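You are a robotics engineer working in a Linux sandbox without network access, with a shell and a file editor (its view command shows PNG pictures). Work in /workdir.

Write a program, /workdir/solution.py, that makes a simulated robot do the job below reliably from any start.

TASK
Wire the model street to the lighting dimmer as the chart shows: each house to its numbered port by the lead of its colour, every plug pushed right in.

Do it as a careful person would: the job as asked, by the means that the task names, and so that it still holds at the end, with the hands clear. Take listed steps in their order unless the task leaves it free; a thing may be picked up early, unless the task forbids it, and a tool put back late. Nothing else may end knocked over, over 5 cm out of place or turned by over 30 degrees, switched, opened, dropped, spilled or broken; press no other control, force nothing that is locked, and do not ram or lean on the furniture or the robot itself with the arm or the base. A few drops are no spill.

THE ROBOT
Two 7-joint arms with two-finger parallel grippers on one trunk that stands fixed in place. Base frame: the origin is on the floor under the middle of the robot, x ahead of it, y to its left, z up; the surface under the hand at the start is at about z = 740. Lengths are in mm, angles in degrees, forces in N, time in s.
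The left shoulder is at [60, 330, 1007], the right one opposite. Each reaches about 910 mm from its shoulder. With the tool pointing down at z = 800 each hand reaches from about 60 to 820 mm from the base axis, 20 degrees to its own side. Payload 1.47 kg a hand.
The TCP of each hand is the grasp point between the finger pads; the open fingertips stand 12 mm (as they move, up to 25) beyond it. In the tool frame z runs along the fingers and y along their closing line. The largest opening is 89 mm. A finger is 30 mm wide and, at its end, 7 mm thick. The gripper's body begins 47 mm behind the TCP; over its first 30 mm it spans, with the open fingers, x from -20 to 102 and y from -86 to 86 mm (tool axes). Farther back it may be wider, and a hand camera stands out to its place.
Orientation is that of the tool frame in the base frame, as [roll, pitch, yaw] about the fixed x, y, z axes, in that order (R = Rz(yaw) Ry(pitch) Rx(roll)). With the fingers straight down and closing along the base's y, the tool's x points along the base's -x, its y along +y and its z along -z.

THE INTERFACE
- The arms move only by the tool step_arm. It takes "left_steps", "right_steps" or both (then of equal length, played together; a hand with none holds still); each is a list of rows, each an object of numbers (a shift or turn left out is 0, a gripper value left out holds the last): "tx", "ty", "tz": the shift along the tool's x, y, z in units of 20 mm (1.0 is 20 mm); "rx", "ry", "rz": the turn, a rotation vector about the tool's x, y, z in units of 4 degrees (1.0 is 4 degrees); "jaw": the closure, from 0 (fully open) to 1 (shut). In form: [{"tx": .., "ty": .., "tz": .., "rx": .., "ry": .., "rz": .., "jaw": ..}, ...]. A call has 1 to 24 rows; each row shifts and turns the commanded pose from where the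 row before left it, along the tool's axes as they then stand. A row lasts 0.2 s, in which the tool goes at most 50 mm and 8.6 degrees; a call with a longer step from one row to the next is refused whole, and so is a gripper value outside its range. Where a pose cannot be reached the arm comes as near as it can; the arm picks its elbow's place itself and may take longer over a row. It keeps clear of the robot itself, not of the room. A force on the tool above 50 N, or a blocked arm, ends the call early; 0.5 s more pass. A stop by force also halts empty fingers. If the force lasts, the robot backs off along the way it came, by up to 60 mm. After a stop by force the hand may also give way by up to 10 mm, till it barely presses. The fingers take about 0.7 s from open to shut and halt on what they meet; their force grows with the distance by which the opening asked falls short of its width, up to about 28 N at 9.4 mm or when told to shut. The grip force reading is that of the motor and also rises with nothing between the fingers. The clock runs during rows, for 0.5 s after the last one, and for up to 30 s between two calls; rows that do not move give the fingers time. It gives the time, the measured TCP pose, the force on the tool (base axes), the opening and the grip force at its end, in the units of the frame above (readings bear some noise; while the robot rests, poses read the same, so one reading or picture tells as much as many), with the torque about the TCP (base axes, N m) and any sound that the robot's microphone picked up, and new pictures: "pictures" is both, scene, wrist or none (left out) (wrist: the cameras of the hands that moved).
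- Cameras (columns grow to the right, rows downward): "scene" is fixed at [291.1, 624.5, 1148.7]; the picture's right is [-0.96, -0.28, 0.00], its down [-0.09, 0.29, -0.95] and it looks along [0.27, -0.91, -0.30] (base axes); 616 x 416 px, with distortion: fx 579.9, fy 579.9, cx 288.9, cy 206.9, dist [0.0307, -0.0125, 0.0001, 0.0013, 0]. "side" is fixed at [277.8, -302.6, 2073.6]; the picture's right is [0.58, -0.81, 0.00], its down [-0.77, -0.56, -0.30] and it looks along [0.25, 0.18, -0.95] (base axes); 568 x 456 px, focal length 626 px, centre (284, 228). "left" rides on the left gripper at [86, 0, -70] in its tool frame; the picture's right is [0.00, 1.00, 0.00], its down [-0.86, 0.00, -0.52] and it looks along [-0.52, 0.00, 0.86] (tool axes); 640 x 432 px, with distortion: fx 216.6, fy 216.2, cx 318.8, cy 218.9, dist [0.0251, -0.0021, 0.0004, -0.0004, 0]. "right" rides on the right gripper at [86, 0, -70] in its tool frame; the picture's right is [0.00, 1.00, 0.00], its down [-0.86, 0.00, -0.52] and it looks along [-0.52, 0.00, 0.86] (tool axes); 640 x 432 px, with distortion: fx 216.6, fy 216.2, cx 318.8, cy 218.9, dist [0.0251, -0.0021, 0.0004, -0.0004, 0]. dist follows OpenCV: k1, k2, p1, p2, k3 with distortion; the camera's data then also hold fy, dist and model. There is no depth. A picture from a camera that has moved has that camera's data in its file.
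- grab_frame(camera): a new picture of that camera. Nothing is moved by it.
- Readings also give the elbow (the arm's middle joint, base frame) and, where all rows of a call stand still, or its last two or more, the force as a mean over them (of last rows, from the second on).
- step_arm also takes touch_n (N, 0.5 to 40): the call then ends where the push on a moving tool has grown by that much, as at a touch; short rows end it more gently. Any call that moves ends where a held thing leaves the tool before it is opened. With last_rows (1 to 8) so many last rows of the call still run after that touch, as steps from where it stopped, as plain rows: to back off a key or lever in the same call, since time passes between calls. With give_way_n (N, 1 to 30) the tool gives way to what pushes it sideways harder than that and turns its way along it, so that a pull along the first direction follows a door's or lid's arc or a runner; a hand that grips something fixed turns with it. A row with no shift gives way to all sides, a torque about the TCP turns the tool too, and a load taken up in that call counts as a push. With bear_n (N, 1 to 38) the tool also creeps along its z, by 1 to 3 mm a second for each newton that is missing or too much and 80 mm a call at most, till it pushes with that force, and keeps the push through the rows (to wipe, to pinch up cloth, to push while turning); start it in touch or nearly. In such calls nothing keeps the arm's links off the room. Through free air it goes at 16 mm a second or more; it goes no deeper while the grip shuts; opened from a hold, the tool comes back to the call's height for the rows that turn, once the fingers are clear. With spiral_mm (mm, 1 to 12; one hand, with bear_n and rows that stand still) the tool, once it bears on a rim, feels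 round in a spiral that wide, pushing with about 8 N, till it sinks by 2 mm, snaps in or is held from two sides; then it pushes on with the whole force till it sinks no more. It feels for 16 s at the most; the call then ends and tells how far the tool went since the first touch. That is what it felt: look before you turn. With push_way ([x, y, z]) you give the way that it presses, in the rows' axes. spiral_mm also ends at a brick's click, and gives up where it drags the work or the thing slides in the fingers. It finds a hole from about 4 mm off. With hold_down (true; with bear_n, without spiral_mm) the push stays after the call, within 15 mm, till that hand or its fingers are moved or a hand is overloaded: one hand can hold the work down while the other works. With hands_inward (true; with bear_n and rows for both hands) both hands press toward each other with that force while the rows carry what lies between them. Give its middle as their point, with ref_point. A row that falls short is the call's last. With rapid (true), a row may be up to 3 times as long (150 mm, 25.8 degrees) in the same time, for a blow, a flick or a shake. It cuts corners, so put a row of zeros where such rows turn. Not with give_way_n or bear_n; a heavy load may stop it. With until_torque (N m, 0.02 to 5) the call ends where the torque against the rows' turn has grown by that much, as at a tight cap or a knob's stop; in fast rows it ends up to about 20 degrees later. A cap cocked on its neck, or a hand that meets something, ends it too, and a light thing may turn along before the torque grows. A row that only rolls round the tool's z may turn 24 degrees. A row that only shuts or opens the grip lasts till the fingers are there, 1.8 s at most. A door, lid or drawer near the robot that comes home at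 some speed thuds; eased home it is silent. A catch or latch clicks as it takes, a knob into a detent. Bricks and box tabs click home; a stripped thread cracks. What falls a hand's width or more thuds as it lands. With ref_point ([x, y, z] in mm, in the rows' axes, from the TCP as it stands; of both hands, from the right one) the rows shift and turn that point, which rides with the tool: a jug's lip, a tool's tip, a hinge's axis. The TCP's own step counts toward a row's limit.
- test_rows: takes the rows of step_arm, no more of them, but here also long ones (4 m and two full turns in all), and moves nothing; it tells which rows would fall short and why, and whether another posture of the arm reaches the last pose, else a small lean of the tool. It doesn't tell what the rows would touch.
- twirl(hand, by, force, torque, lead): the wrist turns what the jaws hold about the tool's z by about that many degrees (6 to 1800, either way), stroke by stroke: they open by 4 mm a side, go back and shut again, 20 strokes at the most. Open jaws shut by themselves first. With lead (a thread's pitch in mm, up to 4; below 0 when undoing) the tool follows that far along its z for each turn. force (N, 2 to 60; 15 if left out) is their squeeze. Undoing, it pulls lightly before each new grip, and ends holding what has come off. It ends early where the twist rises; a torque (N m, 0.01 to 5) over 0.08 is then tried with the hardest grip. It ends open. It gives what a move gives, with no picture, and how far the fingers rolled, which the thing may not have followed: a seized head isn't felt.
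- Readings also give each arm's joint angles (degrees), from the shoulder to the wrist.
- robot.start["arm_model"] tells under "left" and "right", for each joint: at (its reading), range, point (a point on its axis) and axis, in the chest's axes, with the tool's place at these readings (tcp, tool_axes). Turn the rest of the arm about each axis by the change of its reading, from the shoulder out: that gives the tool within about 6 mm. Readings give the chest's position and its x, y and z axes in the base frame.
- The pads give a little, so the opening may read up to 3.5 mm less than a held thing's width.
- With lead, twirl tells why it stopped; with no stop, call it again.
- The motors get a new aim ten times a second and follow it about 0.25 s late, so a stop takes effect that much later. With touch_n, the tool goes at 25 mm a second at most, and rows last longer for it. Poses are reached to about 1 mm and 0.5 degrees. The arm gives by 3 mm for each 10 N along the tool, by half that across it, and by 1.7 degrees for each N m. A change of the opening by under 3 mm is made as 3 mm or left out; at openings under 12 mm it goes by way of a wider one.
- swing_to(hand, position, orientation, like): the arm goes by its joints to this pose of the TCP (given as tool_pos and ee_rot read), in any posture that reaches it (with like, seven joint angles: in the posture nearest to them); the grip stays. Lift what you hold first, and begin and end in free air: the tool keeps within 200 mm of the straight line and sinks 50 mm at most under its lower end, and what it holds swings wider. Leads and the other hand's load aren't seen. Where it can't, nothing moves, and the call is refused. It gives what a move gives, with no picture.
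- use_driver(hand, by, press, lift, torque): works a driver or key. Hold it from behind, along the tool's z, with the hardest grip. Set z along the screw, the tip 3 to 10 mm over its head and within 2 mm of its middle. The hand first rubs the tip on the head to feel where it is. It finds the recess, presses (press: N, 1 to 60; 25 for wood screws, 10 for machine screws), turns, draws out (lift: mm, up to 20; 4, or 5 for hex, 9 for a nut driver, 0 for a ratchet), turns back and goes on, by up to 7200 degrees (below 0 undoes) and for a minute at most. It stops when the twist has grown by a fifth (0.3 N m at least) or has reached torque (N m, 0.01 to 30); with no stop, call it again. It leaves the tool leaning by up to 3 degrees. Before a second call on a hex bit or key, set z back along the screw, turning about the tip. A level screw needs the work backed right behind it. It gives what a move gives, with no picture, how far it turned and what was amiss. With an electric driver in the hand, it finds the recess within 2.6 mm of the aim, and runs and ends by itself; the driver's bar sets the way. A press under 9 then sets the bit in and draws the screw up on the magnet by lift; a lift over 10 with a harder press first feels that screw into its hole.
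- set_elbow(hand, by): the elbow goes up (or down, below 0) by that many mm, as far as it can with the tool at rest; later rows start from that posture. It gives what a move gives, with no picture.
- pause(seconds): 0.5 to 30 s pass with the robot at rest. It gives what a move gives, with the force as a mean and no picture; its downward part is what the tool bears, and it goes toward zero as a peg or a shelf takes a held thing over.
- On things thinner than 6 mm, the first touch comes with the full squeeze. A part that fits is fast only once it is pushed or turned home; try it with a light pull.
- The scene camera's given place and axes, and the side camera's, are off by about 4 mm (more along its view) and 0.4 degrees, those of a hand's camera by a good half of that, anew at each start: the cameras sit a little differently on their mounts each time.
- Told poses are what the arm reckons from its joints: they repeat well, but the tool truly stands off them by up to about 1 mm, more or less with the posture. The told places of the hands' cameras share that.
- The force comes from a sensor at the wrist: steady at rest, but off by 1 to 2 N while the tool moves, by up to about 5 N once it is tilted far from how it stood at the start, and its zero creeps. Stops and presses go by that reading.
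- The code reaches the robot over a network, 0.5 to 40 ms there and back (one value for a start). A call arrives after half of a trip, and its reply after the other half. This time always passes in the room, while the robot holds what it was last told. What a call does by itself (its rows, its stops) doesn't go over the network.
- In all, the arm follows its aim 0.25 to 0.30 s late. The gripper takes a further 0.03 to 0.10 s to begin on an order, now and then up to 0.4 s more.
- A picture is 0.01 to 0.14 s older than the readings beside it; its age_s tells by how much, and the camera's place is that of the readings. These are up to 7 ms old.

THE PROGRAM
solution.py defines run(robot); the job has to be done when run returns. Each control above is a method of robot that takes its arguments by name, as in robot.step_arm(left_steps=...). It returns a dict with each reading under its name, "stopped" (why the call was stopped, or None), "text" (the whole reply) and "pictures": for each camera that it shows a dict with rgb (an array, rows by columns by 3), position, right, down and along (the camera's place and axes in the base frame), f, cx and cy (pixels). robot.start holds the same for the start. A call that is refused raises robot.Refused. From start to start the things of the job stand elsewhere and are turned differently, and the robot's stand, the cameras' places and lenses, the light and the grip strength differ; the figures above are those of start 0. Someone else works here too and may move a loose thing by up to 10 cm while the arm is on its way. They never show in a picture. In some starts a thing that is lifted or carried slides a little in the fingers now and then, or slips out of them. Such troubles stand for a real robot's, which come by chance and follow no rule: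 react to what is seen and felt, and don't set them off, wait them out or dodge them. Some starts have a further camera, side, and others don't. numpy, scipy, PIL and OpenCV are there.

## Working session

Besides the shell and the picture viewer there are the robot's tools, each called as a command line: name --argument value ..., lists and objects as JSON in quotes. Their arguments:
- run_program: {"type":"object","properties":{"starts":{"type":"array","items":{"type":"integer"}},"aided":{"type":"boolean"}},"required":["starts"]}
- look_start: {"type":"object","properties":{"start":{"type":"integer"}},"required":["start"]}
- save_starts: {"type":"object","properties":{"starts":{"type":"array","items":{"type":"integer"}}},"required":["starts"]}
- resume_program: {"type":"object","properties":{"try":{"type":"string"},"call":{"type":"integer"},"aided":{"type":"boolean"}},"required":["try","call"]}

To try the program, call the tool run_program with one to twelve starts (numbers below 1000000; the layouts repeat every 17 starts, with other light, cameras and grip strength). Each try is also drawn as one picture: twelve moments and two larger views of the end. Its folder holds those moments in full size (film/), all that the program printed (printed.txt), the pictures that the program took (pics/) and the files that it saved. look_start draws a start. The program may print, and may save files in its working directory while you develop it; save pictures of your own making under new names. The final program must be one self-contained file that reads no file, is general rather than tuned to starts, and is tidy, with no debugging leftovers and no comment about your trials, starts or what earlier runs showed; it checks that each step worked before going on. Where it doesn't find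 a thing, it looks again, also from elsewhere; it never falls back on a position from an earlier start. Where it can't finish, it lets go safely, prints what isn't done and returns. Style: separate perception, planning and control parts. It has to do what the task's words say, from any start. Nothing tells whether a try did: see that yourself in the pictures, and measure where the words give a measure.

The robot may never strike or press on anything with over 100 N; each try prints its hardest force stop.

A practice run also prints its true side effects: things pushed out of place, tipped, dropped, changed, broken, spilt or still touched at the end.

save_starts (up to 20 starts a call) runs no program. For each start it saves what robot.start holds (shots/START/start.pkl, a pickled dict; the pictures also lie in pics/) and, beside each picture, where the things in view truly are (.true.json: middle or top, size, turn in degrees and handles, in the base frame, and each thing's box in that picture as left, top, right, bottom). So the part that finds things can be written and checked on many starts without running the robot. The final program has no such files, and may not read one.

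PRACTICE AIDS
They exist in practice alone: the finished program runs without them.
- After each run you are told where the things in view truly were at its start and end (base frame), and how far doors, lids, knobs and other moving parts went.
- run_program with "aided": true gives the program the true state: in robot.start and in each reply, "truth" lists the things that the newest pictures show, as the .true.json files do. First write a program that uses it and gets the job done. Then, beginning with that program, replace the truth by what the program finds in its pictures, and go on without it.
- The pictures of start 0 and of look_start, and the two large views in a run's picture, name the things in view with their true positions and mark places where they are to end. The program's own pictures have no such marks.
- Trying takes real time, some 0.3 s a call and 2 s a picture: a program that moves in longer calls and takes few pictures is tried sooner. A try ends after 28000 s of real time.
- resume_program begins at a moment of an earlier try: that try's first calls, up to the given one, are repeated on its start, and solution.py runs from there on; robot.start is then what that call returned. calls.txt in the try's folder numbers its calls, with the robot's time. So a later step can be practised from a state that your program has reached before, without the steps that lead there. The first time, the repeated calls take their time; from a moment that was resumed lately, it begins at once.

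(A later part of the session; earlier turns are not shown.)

```bash
cd /workdir && sed -n 1,420p solution.py
```

```text
"""Wire the model street to the lighting dimmer as the chart shows.

The right hand does the work and its camera does all the looking; the left hand is parked.
It finds the two rows of sockets, reads the chart against their labels and feels the table's
height. Then it takes one plug after the other and pushes it home, looking afresh before each.

Parts: geometry, perception, planning, control, the job.
Lengths are in mm and angles in degrees, in the base frame unless said otherwise.
A pose is [x, y, z, heading, pitch, lean]; see `orientation`.
"""
import itertools
from dataclasses import dataclass
from functools import cached_property

import cv2
import numpy as np
from scipy.ndimage import distance_transform_edt, gaussian_filter, map_coordinates, maximum_filter
from scipy.optimize import least_squares
from scipy.spatial.transform import Rotation

# ======================================================================================
# Geometry
# ======================================================================================

TABLE_Z = 740.0
UP = np.array([0.0, 0.0, 1.0])
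FINGERS_DOWN = np.diag([-1.0, 1.0, -1.0])

FULL_OPENING = 88.7
FINGER_HALF_WIDTH = 15.0
FINGER_THICKNESS = 7.0

# A jack plug along its own axis, from its middle: boot, body, pin.
BOOT_END, BODY_BACK, BODY_FRONT, PIN_TIP = -25.0, -15.0, 11.0, 25.0
BODY_RADIUS, PIN_RADIUS, CORD_RADIUS = 6.0, 1.75, 2.0
BOOT_RADII = (2.6, 3.6)

RING_RADIUS, HOLE_RADIUS = 7.0, 2.3


def unit(vector):
    return vector / np.linalg.norm(vector, axis=-1, keepdims=True)


def wrap(angle):
    return (angle + 180.0) % 360.0 - 180.0


def direction(heading, tilt=0.0):
    heading, tilt = np.radians(heading), np.radians(tilt)
    return np.array([np.cos(heading) * np.cos(tilt), np.sin(heading) * np.cos(tilt), np.sin(tilt)])


def heading_of(vector):
    return float(np.degrees(np.arctan2(vector[1], vector[0])))


def orientation(pose):
    """The tool's axes at a pose, or at many.

    With all angles 0 the fingers point down and the tool's front (its -x, away from the
    camera) looks along the base's x. Heading turns the front about the vertical, pitch swings
    the fingers forward, and lean tips the wrist to the right.
    """
    angles = np.asarray(pose, float)[..., 3:] * [1, -1, 1]
    turns = Rotation.from_euler("ZYX", angles.reshape(-1, 3), degrees=True).as_matrix()
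    return (turns @ FINGERS_DOWN).reshape(angles.shape[:-1] + (3, 3))


def make_pose(position, heading=0.0, pitch=0.0, lean=0.0):
    return np.array([*position, heading, pitch, lean], float)


def pose_from_axes(position, axes):
    angles = Rotation.from_matrix(axes @ FINGERS_DOWN).as_euler("ZYX", degrees=True)
    return np.concatenate([position, angles * [1, -1, 1]], -1)


def shifted(pose, shift):
    return pose + [*shift, 0, 0, 0]


def backed_off(pose, distance):
    """The pose drawn back along the fingers."""
    return shifted(pose, -distance * orientation(pose)[:, 2])


def densify(waypoints, stride, turn=7.5):
    """Poses through the waypoints, at most stride mm and turn degrees apart."""
    poses = [waypoints[0]]
    for a, b in zip(waypoints, waypoints[1:]):
        count = max(1, np.linalg.norm((b - a)[:3]) / stride, np.linalg.norm((b - a)[3:]) / turn)
        poses.extend(np.linspace(a, b, int(np.ceil(count)) + 1)[1:])
    return np.array(poses)


def fingertip_depth(opening):
    """How far the fingertips stand beyond the TCP: they swing on an arc as they close."""
    return np.sqrt(55.0 ** 2 - (opening / 2 - 8.9) ** 2) - 30.04


def box_corners(xs, ys, zs):
    return np.array(list(itertools.product(xs, ys, zs)), float)


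@dataclass
class Plug:
    colour: str
    centre: np.ndarray
    heading: float      # where the pin points
    tilt: float = 0.0   # pin up
    quality: float = 0.0

    @property
    def axis(self):
        return direction(self.heading, self.tilt)

    def point(self, along):
        return self.centre + np.multiply.outer(along, self.axis)


@dataclass
class Socket:
    centre: np.ndarray
    heading: float      # the way in

    @property
    def inward(self):
        return direction(self.heading)

    @property
    def left(self):
        return direction(self.heading + 90)

    def plug(self, colour, gap=0.0):
        """A plug in this socket, with a gap between its body and the face."""
        return Plug(colour, self.centre - (BODY_FRONT + gap) * self.inward, self.heading)


def middle_of(row):
    return (row[0].centre + row[-1].centre) / 2


class Trouble(Exception):
    """A step did not work out."""


class Stuck(Exception):
    """The job cannot go on."""


# ======================================================================================
# Perception
# ======================================================================================

CAMERA_MOUNT = np.array([85.5, 0.0, -70.0])  # tool frame, before calibration

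# Hue, its leeway, and the saturation at which a pixel counts as half covered.
LEAD_COLOURS = {"red": (2, 13, 0.34), "yellow": (53, 17, 0.45), "green": (125, 40, 0.21), "blue": (220, 35, 0.32)}


class View:
    """A picture of the hand camera, with the pose and the opening at which it was taken."""

    def __init__(self, picture, tcp, tool, opening, mount, white=(1.0, 1.0, 1.0)):
        self.rgb = picture["rgb"].astype(np.float32) / np.asarray(white, np.float32)
        self.tcp, self.tool, self.opening = tcp, tool, opening
        self.position = tcp + tool @ mount
        self.axes = np.array([picture["right"], picture["down"], picture["along"]], float).T
        self.focal = np.array([picture["f"], picture.get("fy", picture["f"])])
        self.middle = np.array([picture["cx"], picture["cy"]])
        self.distortion = np.array(picture.get("dist", np.zeros(5)), float)
        self.grey = self.rgb.mean(2)
        self.clear = self._clear_of_gripper()

    def from_tool(self, points):
        return np.asarray(points) @ self.tool.T + self.tcp

    def depth(self, points):
        return (np.asarray(points) - self.position) @ self.axes[:, 2]

    def project(self, points):
        local = (np.asarray(points, float) - self.position) @ self.axes
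        x, y = np.moveaxis(np.clip(local[..., :2] / np.maximum(local[..., 2:], 1.0), -2.5, 2.5), -1, 0)
        k1, k2, p1, p2, k3 = self.distortion
        r2 = x * x + y * y
        radial = 1 + r2 * (k1 + r2 * (k2 + r2 * k3))
        u = x * radial + 2 * p1 * x * y + p2 * (r2 + 2 * x * x)
        v = y * radial + p1 * (r2 + 2 * y * y) + 2 * p2 * x * y
        return np.stack([u, v], -1) * self.focal + self.middle

    def sample(self, layer, points, outside=0.0):
        """A layer of this picture, read off where the points appear."""
        pixels = self.project(points).astype(np.float32)
        grid = pixels.reshape(-1, pixels.shape[-2], 2)
        values = cv2.remap(layer, grid, None, cv2.INTER_LINEAR, borderValue=(outside,) * 4)
        return values.reshape(pixels.shape[:-1] + layer.shape[2:])

    def colour_cover(self, colour, darkest=0.3):
        """How far each pixel is covered by a lead's colour, from 0 to 1."""
        middle, leeway, half = LEAD_COLOURS[colour]
        hue, saturation, value = cv2.split(cv2.cvtColor(self.rgb, cv2.COLOR_RGB2HSV))
        lit = np.clip(2.5 * saturation * value / darkest - 0.8, 0, 1) * np.clip(2 * value / darkest - 2, 0, 1)
        near_hue = np.clip((leeway - np.abs(wrap(hue - middle))) / 6 + 0.5, 0, 1)
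        return self.clear * lit * near_hue * np.clip(saturation / half - 0.5, 0, 1)

    @cached_property
    def colours(self):
        return {colour: self.colour_cover(colour) for colour in LEAD_COLOURS}

    def other_colours(self, colour):
        return np.max([cover for name, cover in self.colours.items() if name != colour], 0)

    @cached_property
    def unhidden(self):
        """For each colour, 1 where neither the gripper nor another lead may hide it."""
        return {colour: self.clear * (1 - cv2.dilate(self.other_colours(colour), np.ones((3, 3), np.uint8)))
                for colour in LEAD_COLOURS}

    @cached_property
    def shine(self):
        """From 0 to 1, how much whiter than the table around it each pixel is."""
        whiteness = self.rgb.min(2)
        around = cv2.medianBlur(np.uint8(np.clip(100 * self.grey, 1, 255)), 21) / np.float32(100)
        return self.clear * np.clip(4 * (whiteness / around - 1.02), 0, 1)

    def _clear_of_gripper(self):
        """1 where the picture shows the room, 0 where the gripper is in the way."""
        clear = np.ones(self.grey.shape, np.float32)
        half, tip = self.opening / 2, fingertip_depth(self.opening)
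        parts = [box_corners((-20, 31), (-60, 60), (-75, -45))]
        for side in (-1, 1):
            def across(*offsets):
                return side * (half + np.array(offsets))
            parts += [box_corners((-15, 15), across(0, FINGER_THICKNESS), (tip, tip - 45)),
                      box_corners((-15, 15), across(0, 13.5), (tip - 13, tip - 45)),
                      np.vstack([box_corners((-9, 9), across(0, 22), (tip - 33, tip - 50)),
                                 box_corners((-9, 9), across(10, 54), (-38, -55))])]
        for corners in parts:
            outline = cv2.convexHull(np.round(self.project(self.from_tool(corners))).astype(np.int32))
            cv2.fillConvexPoly(clear, outline, 0.0)
        return clear


def table_white(view, sockets):
    """The colour of the grey table before the sockets; later pictures are divided by it."""
    points = np.array([[s.centre - d * s.inward for d in range(20, 150, 5)] for s in sockets])
    points[..., 2] = TABLE_Z
    return np.median(view.sample(view.rgb, points)[view.sample(view.clear, points) > 0.5], 0)


def fingertip_edges():
    """Points on the open fingertips' outline, with the edge's way and the way out (tool frame)."""
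    edges = []
    for s in (-1, 1):
        edges += [((15, s * 51.7, 8.05), (15, s * 51.7, -0.95), (0, s, 0)),
                  ((15, s * 47.35, 10.05), (15, s * 50.5, 10.05), (0, 0, 1)),
                  ((11, s * 44.35, 10.35), (-10, s * 44.35, 10.35), (0, -s, 0)),
                  ((-14.5, s * 44.35, 7.3), (-14.5, s * 44.35, -5.7), (0, -s, 0))]
    start, end, outward = np.array(edges, float).transpose(1, 0, 2)
    return (np.linspace(start, end, 8).reshape(-1, 3), np.tile(unit(end - start), (8, 1)), np.tile(outward, (8, 1)))


def find_edges(view, points, along, outward, reach):
    """The nearest dark-to-light edge across each model edge: pixels, normals, and which were seen."""
    pixels = view.project(points)
    normals = unit((view.project(points + 0.1 * along) - pixels)[:, ::-1] * [1, -1])
    normals *= np.sign(((view.project(points + 0.1 * outward) - pixels) * normals).sum(1))[:, None]
    steps = np.arange(-reach - 1, reach + 1.01, 0.125)
    probes = pixels[:, None] + steps[:, None] * normals[:, None]
    profile = map_coordinates(gaussian_filter(view.grey, 0.7), [probes[..., 1], probes[..., 0]], order=3)
    rise = profile[:, 16:] - profile[:, :-16]
    best, rows = rise.argmax(1), np.arange(len(rise))
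    dark_side, level = profile[rows, np.maximum(best - 4, 0)], np.median(view.grey)
    seen = (rise[rows, best] > 0.14 * level) & (dark_side < 0.5 * level) & (best > 0) & (best < rise.shape[1] - 1)
    return pixels + normals * steps[best + 8, None], normals, seen


def calibrate_mount(views):
    """The camera's true place on the hand, from where the open fingertips appear."""
    points, along, outward = fingertip_edges()
    offset = np.zeros(3)
    for reach in (8, 5, 2.5, 2):
        found = [find_edges(view, view.from_tool(points - offset), along @ view.tool.T, outward @ view.tool.T, reach)
                 for view in views]

        def misfit(trial):
            gaps = [((view.project(view.from_tool(points - trial)) - pixels) * normals).sum(1)[seen]
                    for view, (pixels, normals, seen) in zip(views, found)]
            return np.concatenate(gaps + [0.1 * trial])

        offset = least_squares(misfit, offset, loss="soft_l1", f_scale=0.3).x
    return CAMERA_MOUNT + offset


# ---- Sockets --------------------------------------------------------------------------

def ring_template(scale, blur):
    """A light ring with its dark hole on a dark face, at scale mm a pixel."""
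    fine = np.arange(-4 * round(10 / scale), 4 * round(10 / scale) + 1) * scale / 4
    radius = np.hypot(*np.meshgrid(fine, fine))
    ring = ((radius > HOLE_RADIUS) & (radius < RING_RADIUS)).astype(np.float32)
    return np.ascontiguousarray(gaussian_filter(ring, 4 * blur / scale)[::4, ::4])


def ring_match(view, plane, template):
    """How much each point of a grid looks like a ring's middle; -1 where that can't be seen."""
    margin = len(template) // 2
    match = cv2.matchTemplate(view.sample(view.grey, plane), template, cv2.TM_CCOEFF_NORMED)
    size = 2 * round(0.7 * margin) + 1
    seen = cv2.erode(view.sample(view.clear, plane), np.ones((size, size), np.uint8))
    return np.pad(np.where(seen[margin:-margin, margin:-margin] > 0.5, match, -1), margin, constant_values=-1)


def face_grid(socket, across, up):
    """Points on the socket's face, laid out like a picture of it."""
    return socket.centre - across[None, :, None] * socket.left + up[:, None, None] * UP


def find_rings(views):
    """Sweep an upright plane over the table: rings are where two views both show one."""
    xs, ys, zs = np.arange(420.0, 800, 2), np.arange(-560.0, 260), TABLE_Z + np.arange(5.0, 76)
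    template, plane = ring_template(1.0, 1.2), np.dstack(np.broadcast_arrays(0.0, ys[None], zs[:, None]))
    volume = np.array([np.sort([ring_match(view, plane + [x, 0, 0], template) for view in views], 0)[-2] for x in xs])
    i, k, j = np.nonzero((volume > 0.55) & (volume == maximum_filter(volume, (9, 9, 9))))
    order = np.argsort(-volume[i, k, j])[:60]
    return np.column_stack([xs[i], ys[j], zs[k]])[order], volume[i, k, j][order]


def guess_rows(views, count=4):
    """Level rows of evenly spaced rings, each from left to right; the likeliest first."""
    rings, scores = find_rings(views)
    rows = []
    for first, last in itertools.permutations(rings, 2):
        span = first - last
        if 90 < span[1] < 300 and abs(span[0]) < 0.4 * span[1] and abs(span[2]) < 8:
            gaps = np.linalg.norm((np.linspace(first, last, count)[:, None] - rings) / [2.5, 1, 1.5], axis=2)
            if gaps.min(1).max() < 6:
                rows.append((scores[gaps.argmin(1)].sum() - 0.03 * gaps.min(1).sum(), socket_row(first, last, count)))
    return [row for _, row in sorted(rows, key=lambda row: -row[0])]


def find_socket_rows(views):
    """The two rows of sockets, the left one first; or None."""
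    rows = []
    for guess in guess_rows(views)[:20]:
        left, right = guess[0].centre[1], guess[-1].centre[1]
        if all(left < row[-1].centre[1] - 30 or right > row[0].centre[1] + 30 for row in rows):
            row = refine_row(guess, views)
            if row_shows(row, views):
                rows.append(row)
    return sorted(rows, key=lambda row: -row[0].centre[1]) if len(rows) == 2 else None


def socket_row(first, last, count):
    return [Socket(centre, heading_of(first - last) - 90) for centre in np.linspace(first, last, count)]


def sight_ring(view, socket, reach):
    """The point of the face at which this view shows the socket's ring, and how well it does."""
    scale = 0.25
    steps = np.arange(-reach - 10, reach + 10.01, scale)
    plane = face_grid(socket, steps, steps)
    match = ring_match(view, plane, ring_template(scale, 0.9 * view.depth(socket.centre) / view.focal[0]))
    best = np.unravel_index(match.argmax(), match.shape)
    return plane[best], match[best]


def refine_row(row, views):
    """Fit a level, evenly spaced row to the rings in all views."""
    for reach in (6, 3):
        sightings = [(view, index, *sight_ring(view, socket, reach))
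                     for view in views for index, socket in enumerate(row)]
        sightings = [(view, index, view.project(point)) for view, index, point, match in sightings if match > 0.75]

        def ends(values):
            return np.array([*values[:2], values[4]]), values[2:]

        def misfit(values):
            centres = np.linspace(*ends(values), len(row))
            gaps = [view.project(centres[index]) - pixel for view, index, pixel in sightings]
            return np.concatenate(gaps + [0.02 * (values - guess)])

        guess = np.array([*row[0].centre[:2], *row[-1].centre])
        row = socket_row(*ends(least_squares(misfit, guess, loss="soft_l1", f_scale=0.5).x), len(row))
    return row


def row_shows(row, views):
    """Whether at least two views plainly show each ring of the row where it should be."""
    return all(sum(sight_ring(view, socket, 1.5)[1] > 0.8 for view in views) >= 2 for socket in row)


# ---- The chart ------------------------------------------------------------------------

def find_bars(mask):
    """The left and right ends of the largest straight, roughly level bars in a mask."""
    count, labels, stats, _ = cv2.connectedComponentsWithStats((mask > 0.5).astype(np.uint8))
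    bars = []
    for index in 1 + np.argsort(-stats[1:count, cv2.CC_STAT_AREA])[:12]:
        pixels = np.argwhere(labels == index)[:, ::-1].astype(float)
        if len(pixels) < 60:
            break
        middle = pixels.mean(0)
        _, spread, ways = np.linalg.svd(pixels - middle, full_matrices=False)
        way = ways[0] * np.sign(ways[0, 0])
        if spread[0] > 7 * spread[1] and way[0] > 0.7:
            bars.append(middle + np.outer(np.percentile((pixels - middle) @ way, [1, 99]), way))
    return bars[:4]


def flatten_chart(view, pitch=40):
    """The chart seen square on, the colours of its rows, and the bars' ends in that picture."""
    masks = {colour: mask[::-1, ::-1] for colour, mask in view.colours.items()}  # the camera is upside down
    grid = np.array([[(end, row) for end in (0, 1)] for row in range(len(masks))], float).reshape(-1, 2)
    fits = []
    for bars in itertools.product(*map(find_bars, masks.values())):
        order = np.argsort([bar[:, 1].mean() for bar in bars])
        ends = np.array(bars)[order].reshape(-1, 2)
        warp = cv2.findHomography(grid, ends)[0]
```

```bash
cd /workdir && sed -n 420,900p solution.py
```

```text
        warp = cv2.findHomography(grid, ends)[0]
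        if warp is not None:
            error = np.abs(cv2.perspectiveTransform(grid[None], warp)[0] - ends).max()
            fits.append((error, [list(masks)[i] for i in order], warp))
    if not fits or min(fit[0] for fit in fits) > 2.5:
        return None
    _, colours, warp = min(fits, key=lambda fit: fit[0])
    middle = np.array(view.grey.shape[::-1]) - 1 - view.middle
    sides = np.linalg.norm(np.vstack([(warp[:2] - np.outer(middle, warp[2])) / view.focal[:, None], warp[2]]), axis=0)
    length = int(np.clip(pitch * sides[0] / sides[1], 2 * pitch, 10 * pitch))
    to_grid = np.array([[1 / length, 0, -1], [0, 1 / pitch, -0.5], [0, 0, 1]])
    paper = np.where(view.clear > 0, view.rgb.max(2), 0)[::-1, ::-1]
    flat = cv2.warpPerspective(paper, warp @ to_grid, (3 * length, len(colours) * pitch),
                               flags=cv2.INTER_CUBIC | cv2.WARP_INVERSE_MAP)
    return flat, colours, length


def ink_span(inked, start, gap):
    """The stretch of ink nearest to start, bridging gaps up to gap; None if it runs off the end."""
    places = np.flatnonzero(inked)
    if not len(places):
        return None
    stretches = np.split(places, 1 + np.flatnonzero(np.diff(places) > gap))
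    nearest = min(stretches, key=lambda stretch: np.abs(stretch - start).min())
    return None if nearest[0] == 0 or nearest[-1] == len(inked) - 1 else (nearest[0], nearest[-1] + 1)


def cut_out_text(strip, start):
    """The text nearest to column start of a strip of paper, as ink with a blank margin."""
    ink = np.clip(1 - strip / np.percentile(strip[:, max(0, start - 40):start + 40], 85), 0, 1)
    height = len(strip)
    columns = ink_span(ink[height // 7:-height // 7].max(0) > 0.25, start, height // 5)
    lines = columns and ink_span(ink[:, slice(*columns)].max(1) > 0.3, height // 2, 1)
    if not lines or lines[1] - lines[0] < height / 5:
        return None
    text = ink[lines[0] - 1:lines[1] + 1, max(0, columns[0] - 4):columns[1] + 4]
    return np.pad(np.maximum(text, 0.05), ((3, 3), (3, 3)), constant_values=0.05).astype(np.float32)


def read_chart(view):
    """For each lead's colour, the pictures of the texts left and right of its bar; or None."""
    chart = flatten_chart(view)
    if chart is None:
        return None
    flat, colours, length = chart
    texts = {colour: (cut_out_text(strip[:, :length - 4], length - 4), cut_out_text(strip[:, 2 * length + 4:], 0))
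             for colour, strip in zip(colours, np.split(flat, len(colours)))}
    return texts if all(text is not None for pair in texts.values() for text in pair) else None


def label_picture(views, socket):
    """The face above a socket, from the view that shows it best; half a millimetre a pixel."""
    plane = face_grid(socket, np.arange(-32, 32.1, 0.5), np.arange(31, 7.4, -0.5))

    def sharpness(view):
        corners = view.project(plane[[0, 0, -1, -1], [0, -1, -1, 0]]).astype(np.float32)
        return cv2.contourArea(corners) * view.sample(view.clear, plane).mean() ** 20

    view = max(views, key=sharpness)
    return view.sample(view.grey, plane)


def likeness(text, label):
    """How well a text from the chart matches the middle of a label, at the best size."""
    best = -1.0
    for height, stretch in itertools.product(np.geomspace(16, len(label), 14), (0.88, 1.0, 1.13)):
        width = round(height * stretch * text.shape[1] / len(text))
        if width < label.shape[1]:
            template = cv2.resize(text, (width, round(height)), interpolation=cv2.INTER_AREA)
            first = max(0, (label.shape[1] - width) // 2 - 7)
            match = cv2.matchTemplate(label[:, first:first + width + 14], template, cv2.TM_CCOEFF_NORMED)
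            best = max(best, match.max())
    return best


def match_texts(texts, labels):
    """Which label each text names, the mean likeness, and the lead over the next best reading."""
    table = np.array([[likeness(text, label) for label in labels] for text in texts])
    readings = sorted(((table[range(len(texts)), order].sum(), order)
                       for order in itertools.permutations(range(len(labels)), len(texts))), reverse=True)
    return readings[0][1], readings[0][0] / len(texts), readings[0][0] - readings[1][0]


def find_wiring(texts, rows, views):
    """For each lead's colour, its house's socket and its port; None unless the reading is clear."""
    labels = [[label_picture(views, socket) for socket in row] for row in rows]
    readings = []
    for sides in ((0, 1), (1, 0)):
        matches = [match_texts([pair[end] for pair in texts.values()], labels[side]) for end, side in enumerate(sides)]
        readings.append((min(match[1] for match in matches), sides, matches))
    fit, sides, matches = max(readings)
    if fit < 0.65 or min(match[2] for match in matches) < 0.15:
        return None
    return {colour: [rows[side][match[0][index]] for side, match in zip(sides, matches)]
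            for index, colour in enumerate(texts)}


# ---- Plugs and cords ------------------------------------------------------------------

LYING_Z = TABLE_Z + BODY_RADIUS
CIRCLE = np.column_stack([f(np.linspace(0, 2 * np.pi, 12, endpoint=False)) for f in (np.cos, np.sin)])
BODY = ((BODY_FRONT, BODY_RADIUS), (BODY_BACK, BODY_RADIUS))
BOOT = ((BODY_BACK, BOOT_RADII[1]), (BOOT_END, BOOT_RADII[0]))
CORD_STUB = ((BOOT_END, CORD_RADIUS), (BOOT_END - 6, CORD_RADIUS))


def outside_by(view, plug, pixels, parts=(BODY, BOOT, CORD_STUB)):
    """How many pixels each pixel lies outside the plug's outline; below 0 inside."""
    axis = plug.axis
    side = unit(np.cross(axis, view.position - plug.centre))
    circle = CIRCLE @ [side, np.cross(side, axis)]
    along, radius = np.array(parts).transpose(2, 0, 1)[..., None, None]
    distances = []
    for rim in view.project(plug.centre + along * axis + radius * circle).reshape(len(parts), -1, 2):
        outline = rim[cv2.convexHull(rim.astype(np.float32), returnPoints=False)[:, 0]]
        normals = (np.roll(outline, -1, 0) - outline)[:, ::-1] * [1, -1]
        normals /= np.linalg.norm(normals, axis=1, keepdims=True) + 1e-9
        distances.append((pixels @ normals.T - (outline * normals).sum(1)).max(1))
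    return np.min(distances, 0)


def pixels_around(view, plug, margin):
    """The pixels within about margin mm of the plug's outline."""
    scale = view.focal[0] / max(view.depth(plug.centre), 30)
    ends = view.project(plug.point([BOOT_END - 6, BODY_FRONT]))
    reach, size = 2 * (BODY_RADIUS + margin) * scale, view.grey.shape[::-1]
    low, high = np.clip([ends.min(0) - reach, ends.max(0) + reach], 0, size).astype(int)
    pixels = np.mgrid[low[0]:high[0], low[1]:high[1]].reshape(2, -1).T
    return pixels[outside_by(view, plug, pixels) < margin * scale]


def fit_outline(view, model, spread, margins):
    """The plug model(values) whose outline fits the view best, for values within about spread of zero.

    Each pass looks at so many mm around the outline. What fingers or other leads hide is left out.
    """
    values, spread = np.zeros(len(spread)), np.array(spread, float)
    colour = model(values).colour
    for margin in margins:
        pixels = pixels_around(view, model(values), margin)
        cover, weight = (layer[pixels[:, 1], pixels[:, 0]] for layer in (view.colours[colour], view.unhidden[colour]))

        def misfit(trial):
            inside = 0.5 - 0.5 * np.tanh(outside_by(view, model(trial), pixels))
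            return np.concatenate([weight * (inside - cover), trial / spread])

        values = least_squares(misfit, values, loss="soft_l1", f_scale=0.3, xtol=1e-3, ftol=1e-3, max_nfev=15).x
    plug = model(values)
    plug.quality = plug_quality(view, plug)
    return plug


def strip(centre, heading, along, across):
    """A level grid of points about a centre, at these distances along and across a heading."""
    return centre + np.outer(along, direction(heading))[:, None] + np.outer(across, direction(heading + 90))


def plug_quality(view, plug):
    """About 1 for a plug in full sight: a coloured body and boot with free sides, and a bright pin.

    A bunch of cords is told from it by going on where the pin should be.
    """
    def read(layer, along, across):
        return view.sample(layer, strip(plug.centre, plug.heading, along, across))

    def filled(along, across):
        weight = read(view.unhidden[plug.colour], along, across)
        return ((read(cover, along, across) * weight).mean() + 0.05) / (0.95 * weight.mean() + 0.1)

    cover, sides = view.colours[plug.colour], (-1, 1)
    body = sorted(filled(np.arange(8) + back, side * np.arange(1.5, 5)) for back in (-14, -6, 2) for side in sides)
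    boot = filled(np.arange(BOOT_END - 5, BODY_BACK - 4), [-1, 0, 1])
    pin = read(view.shine, np.arange(BODY_FRONT + 4, PIN_TIP - 1), [-1, 0, 1]).mean()
    beside = [read(cover, np.arange(BOOT_END, BODY_FRONT), side * np.arange(9, 13)).mean() for side in sides]
    going_on = np.sort(read(cover, np.arange(17, 32, 2), np.arange(-13, 14)).sum(1))[1] / (4 * CORD_RADIUS)
    hidden = 1 - read(view.unhidden[plug.colour], np.arange(BODY_BACK, BODY_FRONT), np.arange(-5, 6)).mean()
    return (0.65 * np.mean(body[:3]) + 0.2 * boot + 0.25 * pin
            - min(beside) - 0.1 * max(beside) - 0.4 * min(going_on, 1) - 0.5 * hidden ** 4)


def fit_lying(view, guess):
    def model(v):
        return Plug(guess.colour, np.array([*guess.centre[:2] + v[:2], LYING_Z]), wrap(guess.heading + v[2]))
    return fit_outline(view, model, (5, 5, 15), margins=(4, 2.5))


def fit_seated(view, colour, socket):
    """Fit a plug in a socket; also gives the gap between its body and the face."""
    def model(v):
        return Socket(socket.centre + v[1] * socket.left, socket.heading).plug(colour, gap=v[0])
    plug = fit_outline(view, model, (8, 1), margins=(9, 4))
    return plug, (socket.centre - plug.point(BODY_FRONT)) @ socket.inward


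def without_plugs(view, cover, plugs, margin=1.5):
    """A colour cover with these plugs rubbed out."""
    cover = cover.copy()
    for plug in plugs:
        pixels = pixels_around(view, plug, margin)
        cover[pixels[:, 1], pixels[:, 0]] = 0
    return cover


def around(point, reach):
    """The square area about a point, as its low and high corner."""
    return point[:2] - reach, point[:2] + reach


def table_grid(low, high, z, step=1.0):
    xs, ys = np.arange(low[0], high[0], step), np.arange(low[1], high[1], step)
    return np.dstack(np.broadcast_arrays(xs[:, None], ys[None], z))


def barest_spot(view, area):
    """The point of the table in an area that lies farthest from all leads."""
    grid = table_grid(area[0] - 60, area[1] + 60, TABLE_Z, 2)
    bare = view.sample(view.clear - sum(view.colours.values()), grid) > 0.7
    room = distance_transform_edt(bare)[30:-30, 30:-30]
    return grid[30:-30, 30:-30][np.unravel_index(room.argmax(), room.shape)]


def plug_filters(heading, step):
    """Filters for the colour and for the shine of a plug seen from above with this heading."""
    x, y = np.mgrid[-20:21, -20:21] * step
    way = direction(heading)
    along, across = x * way[0] + y * way[1], np.abs(y * way[0] - x * way[1])
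    body = (along > BODY_BACK) & (along < BODY_FRONT) & (across < BODY_RADIUS)
    boot = (along > BOOT_END) & (along <= BODY_BACK) & (across < BOOT_RADII[0])
    pin = (along > BODY_FRONT + 2) & (along < PIN_TIP) & (across < PIN_RADIUS)
    bare = (along > BOOT_END) & (along < BODY_FRONT + 8) & (across < 12) & ((across > 8) | (along > BODY_FRONT + 3))
    return (np.float32(0.8 * body / body.sum() + 0.2 * boot / boot.sum() - 0.6 * bare / bare.sum()),
            np.float32(0.3 * pin / pin.sum()))


def guess_lying(view, colour, area, known):
    """Rough places of plugs of a colour in an area (low corner, high corner), best first."""
    step, headings = 1.5, np.arange(-180, 180, 10)
    grid = table_grid(area[0] - 30, area[1] + 30, LYING_Z, step)
    cover = np.maximum(without_plugs(view, view.colours[colour], known), 0.35 * view.other_colours(colour))
    plans = view.sample(cover, grid), view.sample(view.shine, grid)
    answers = np.array([sum(cv2.filter2D(plan, -1, kernel, borderType=cv2.BORDER_CONSTANT)
                            for plan, kernel in zip(plans, plug_filters(heading, step))) for heading in headings])
    answers *= np.all((area[0] < grid[..., :2]) & (grid[..., :2] < area[1]), -1)
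    peaks = np.argwhere((answers > 0.5) & (answers == maximum_filter(answers, (3, 5, 5), mode="wrap")))
    peaks = sorted(peaks, key=lambda peak: -answers[tuple(peak)])[:60]
    guesses = [Plug(colour, grid[i, j], headings[k]) for k, i, j in peaks]
    for guess in guesses:
        guess.quality = plug_quality(view, guess)
    return sorted(guesses, key=lambda guess: -guess.quality)


def apart(view, plug, others):
    """Whether the plug's body shows at another place of the picture than those of the others."""
    def body(of):
        return view.project(of.point([-10, -2, 6])) * view.depth(plug.centre) / view.focal[0]
    return all(np.linalg.norm(body(other) - body(plug)[:, None], axis=2).min() > 9 for other in others)


def may_be_buried(view, plug):
    """Whether a plug may lie here under cords: some of its colour shows, and little bare table."""
    body = strip(plug.centre, plug.heading, np.arange(BODY_BACK + 1, BODY_FRONT - 1), np.arange(-4, 5))
    own = view.sample(view.colours[plug.colour], body)
    return own.mean() > 0.04 and (view.sample(view.unhidden[plug.colour], body) * (1 - own)).mean() < 0.35


def find_lying(view, colour, area, seated, most, seen_before):
    """The loose plugs of a colour in an area; failing that, those seen before that cords may hide by now."""
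    plugs = []
    for guess in guess_lying(view, colour, area, seated):
        if guess.quality > 0.5 and len(plugs) < most and apart(view, guess, seated + plugs):
            fitted = fit_lying(view, guess)
            plug = fitted if fitted.quality > guess.quality - 0.08 else guess
            if plug.quality > 0.58 and apart(view, plug, seated):
                plugs.append(plug)
    for plug in seen_before:
        if plug.colour == colour and len(plugs) < most and apart(view, plug, plugs) and may_be_buried(view, plug):
            plugs.append(fit_lying(view, plug) if view.depth(plug.centre) < 200 else plug)
    return plugs


def cord_stretches(view, colour, area):
    """Points and headings on a lead's cord in an area, with a cost that is low where it lies straight and free."""
    grid = table_grid(*area, TABLE_Z + CORD_RADIUS, 3)
    own, headings = view.colours[colour], np.arange(-180, 0, 15)
    taken = np.maximum(own, 1 - view.unhidden[colour])
    middle, sides = (np.array([strip(0, heading, np.arange(-15, 16, 3), across).reshape(-1, 3) for heading in headings])
                     for across in ([0], [-16, -13, -10, -7, 7, 10, 13, 16]))
    for point in grid[view.sample(own, grid) > 0.5]:
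        costs = 10 * (1 - view.sample(own, point + middle).mean(1)) + 40 * view.sample(taken, point + sides).mean(1)
        yield point, headings[costs.argmin()], costs.min()


CORD_STEP = 5.0


def trace_cord(view, plug, length=90.0):
    """Points along the cord from the plug's boot, CORD_STEP apart, as far as it can be followed."""
    cover = cv2.GaussianBlur(np.maximum(view.colours[plug.colour], 0.4 * view.other_colours(plug.colour)), (0, 0), 1.0)
    points, heading, blind = [plug.point(BOOT_END)], plug.heading + 180, 0
    turns, ahead = np.arange(-24, 25, 3.0), np.arange(2.0, 16, 2)
    while len(points) * CORD_STEP <= length and blind < 4:
        angles = np.radians(heading + turns[:, None] * (0.8 + ahead / 25))
        probes = points[-1] + ahead[:, None] * np.dstack([np.cos(angles), np.sin(angles), 0 * angles])
        probes[..., 2] = TABLE_Z + CORD_RADIUS + 4 * 0.8 ** len(points)
        heading += turns[(view.sample(cover, probes).mean(1) - 0.1 * (turns / 24) ** 2).argmax()]
        points.append(np.array([*(points[-1] + CORD_STEP * direction(heading))[:2], probes[0, 0, 2]]))
        blind = 0 if view.sample(view.colours[plug.colour], points[-1][None])[0] > 0.3 else blind + 1
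    return np.array(points[:len(points) - blind])


class LeadEnd:
    """A loose plug with the first stretch of its cord, and the clutter of other cords around them.

    A station is a distance along it from the plug's middle, negative toward the cord.
    """

    def __init__(self, view, plug):
        self.view, self.plug, self.cord = view, plug, trace_cord(view, plug)
        self.last_station = BOOT_END - CORD_STEP * (len(self.cord) - 1)
        own = without_plugs(view, view.colours[plug.colour], [plug], margin=2.5)
        for point in self.point(np.arange(self.last_station, BOOT_END)):
            radius = (CORD_RADIUS + 2.5) * view.focal[0] / view.depth(point)
            cv2.circle(own, np.round(view.project(point)).astype(int).tolist(), int(np.ceil(radius)), 0.0, -1)
        self.clutter = np.maximum(own, view.other_colours(plug.colour))

    def point(self, station):
        known = np.vstack([self.cord[::-1], self.plug.point(100.0)])
        stations = [*np.linspace(self.last_station, BOOT_END, len(self.cord)), 100.0]
        return np.stack([np.interp(station, stations, values) for values in known.T], -1)

    def heading(self, station):
        return heading_of(self.point(station + 12) - self.point(station - 12))

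    def cord_length(self, centre, heading, along, across):
        """About how many mm of other cords lie in a strip on either side of a line; what isn't seen counts too."""
        offsets = np.arange(*across) + 0.5
        points = strip(centre, heading, np.arange(*along), [*offsets, *-offsets])
        return self.view.sample(self.clutter, points, outside=0.2).sum() / (2 * CORD_RADIUS)

    def covered_stations(self):
        """Where other cords run over the plug."""
        stations = np.arange(BOOT_END, PIN_TIP)
        points = strip(self.plug.centre + BODY_RADIUS / 2 * UP, self.plug.heading, stations, np.arange(-2, 3))
        return stations[self.view.sample(self.clutter, points).mean(1) > 0.25]


# ======================================================================================
# Planning
# ======================================================================================

def lack(value, wanted, scale):
    """A cost that grows as a value falls short of what is wanted."""
    return (np.maximum(0, wanted - value) / scale) ** 2


class Arm:
    """The arm's kinematics, worked for many postures at once."""

    LEVER = 300.0  # mm that weigh as much as one radian
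    TIGHT, UNSAFE = 100.0, 1000.0  # strains of postures that leave little room, and none

    def __init__(self, start, hand):
        model = start["arm_model"][hand]
        origin, chest = np.array(start["chest position"]), np.array(start["chest axes"])
        self.zero = np.array(model["at"])
        self.limits = np.array(model["range"])
        self.points = np.array(model["point"]) @ chest + origin
        self.axes = unit(np.array(model["axis"]) @ chest)
        self.tcp = np.array(model["tcp"]) @ chest + origin
        self.tool = (np.array(model["tool_axes"]) @ chest).T

    def forward(self, joints):
        """TCP, tool axes, and a point on and the direction of each joint's axis."""
        count = len(joints)
        vectors = np.radians(joints - self.zero)[..., None] * self.axes
        turns = Rotation.from_rotvec(vectors.reshape(-1, 3)).as_matrix().reshape(count, 7, 3, 3)
        turn, shift = np.tile(np.eye(3), (count, 1, 1)), np.zeros((count, 3))
        points, axes = np.empty((2, count, 7, 3))
        for j in range(7):
            points[:, j] = turn @ self.points[j] + shift
            axes[:, j] = turn @ self.axes[j]
            turn = turn @ turns[:, j]
            shift = points[:, j] - turn @ self.points[j]
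        return turn @ self.tcp + shift, turn @ self.tool, points, axes

    def converge(self, joints, poses, rounds, held=0):
        """Least-motion steps toward the poses, with the first few joints held. Gives the joints and the misses."""
        wanted = orientation(poses)
        for _ in range(rounds):
            tcp, tool, points, axes = self.forward(joints)
            twist = Rotation.from_matrix(wanted @ tool.transpose(0, 2, 1)).as_rotvec()
            error = np.hstack([(poses[..., :3] - tcp) / self.LEVER, twist])
            jacobian = np.dstack([np.cross(axes, tcp[:, None] - points) / self.LEVER, axes])
            jacobian[:, :held] = 0
            gram = jacobian.transpose(0, 2, 1) @ jacobian + 1e-4 * np.eye(6)
            step = np.degrees(jacobian @ np.linalg.solve(gram, error[..., None]))[..., 0]
            joints = joints + step / np.maximum(1, np.abs(step).max(1, keepdims=True) / 25)
        return joints, np.linalg.norm(error, axis=1) * self.LEVER

    def postures(self, pose):
        """Elbow-up postures that reach the pose, with the elbow swung to various sides."""
        seeds = np.array([[-side * 0.6, 30, side, 100, -side * 0.3, 60, roll]
                          for side in range(-120, 121, 12) for roll in (-90, 90)], float)
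        joints, miss = self.converge(seeds, np.tile(pose, (len(seeds), 1)), 30)
        joints = wrap(joints[miss < 1])
        _, distinct = np.unique(np.round(joints / 8), axis=0, return_index=True)
        return joints[distinct]

    def follow(self, joints, paths):
        """The joints along each path of poses, and the worst miss on it."""
        track, worst = [], np.zeros(len(joints))
        for step in range(paths.shape[1]):
            joints, miss = self.converge(joints, paths[:, step], 3)
            track.append(joints)
            worst = np.maximum(worst, miss)
        return np.stack(track, 1), worst

    def poses(self, joints):
        return pose_from_axes(*self.forward(joints)[:2])

    def swing_tracks(self, joints, postures, steps):
        """The joints along a swing into each posture.

        The upper arm moves evenly, and the rest keeps the tool near a straight line.
        """
        rough = np.linspace(joints, postures, steps, axis=1).reshape(-1, 7)
        poses = self.poses(rough).reshape(-1, steps, 6)
        line = np.linspace(poses[:, 0], poses[:, -1], steps, axis=1)
        line[..., 3] = poses[..., 3]
        return self.converge(rough, line.reshape(-1, 6), 3, held=2)[0].reshape(-1, steps, 7)

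    def stops_on(self, track):
        """A few postures of a track, such that a plain swing from each to the next hardly leaves it."""
        if len(track) == 1:
            return []
        tcp, halfway = self.forward(track)[0], self.forward((track[0] + track) / 2)[0]
        bulge = np.linalg.norm(halfway - (tcp[0] + tcp) / 2, axis=1)
        farthest = max(1, np.flatnonzero(bulge < 30)[-1])
        return [track[farthest], *self.stops_on(track[farthest:])]

    def strain(self, joints, wall):
        """Cost of postures: near a joint's end, stretched, elbow low, or near the wall at y = wall."""
        flat = joints.reshape(-1, 7)
        _, _, points, axes = self.forward(flat)
        ys, hinge = points[..., 1], axes[:, 3, 1]
        elbow_housing = ys[:, 3] - 122 * hinge - 50 * np.sqrt(np.maximum(0, 1 - hinge ** 2))
        room = np.min([elbow_housing, ys[:, 2] - 60, ys[:, 3] - 60, ys[:, 5] - 100], 0) - wall
        margin = np.minimum(flat - self.limits[:, 0], self.limits[:, 1] - flat).min(1)
        cost = self.TIGHT * ((margin < 4) | (room < 14)) + self.UNSAFE * ((margin < 1) | (room < 2))
        cost += lack(margin, 16, 6) + lack(room, 40, 20)
        cost += lack(points[:, 3, 2], 1130, 50) + lack(flat[:, 3], 60, 15) + lack(flat[:, 5], 25, 10)
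        cost += lack(-np.abs(flat[:, 0]), -80, 20) + (flat[:, 4] / 90) ** 2
        return cost.reshape(joints.shape[:-1])

    def worst_strain(self, tracks, wall):
        """The worst strain on each track of postures; an unsafe posture may always be left."""
        strains = self.strain(tracks, wall)
        return strains.max(-1) - self.UNSAFE * (strains[..., 0] >= self.UNSAFE)


def gripper_points(opening):
    """Points on the outside of the gripper, its camera and the wrist (tool frame)."""
    half, tip = opening / 2, fingertip_depth(opening)
    knuckle = 55.5 + 0.7 * half
    finger = [(half, tip), (half + 7, tip), (half + 7, tip - 13), (half + 13.5, tip - 13), (half + 13.5, tip - 33)]
    outlines = [((-15, -5, 5, 15), finger), ((-9, 9), [finger[-1], (knuckle, -38), (knuckle, -60)]),
                ((-20, 31), [(0, -45), (52, -45)]), ((-60, 45), [(0, -75), (40, -75), (40, -112)]),
                ((64, 108), [(0, -57), (22, -57)]), ((-45, 45), [(45, -150), (45, -200)])]
    return np.array([(x, side * y, z) for xs, corners in outlines for a, b in zip(corners, corners[1:])
                     for y, z in np.linspace(a, b, 2 + int(np.hypot(*np.subtract(a, b)) / 10))
                     for x in xs for side in (-1, 1)])


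class Room:
    """What the robot has to keep clear of: a wall on its right, the things around the sockets, and plugs."""

    def __init__(self, wall, rows=(), plugs=()):
        self.wall, self.rows, self.plugs = wall, rows, plugs
        # A block is a frame and two corners in it: ahead, to the left, up.
        self.blocks = []
        for plug in plugs:
```

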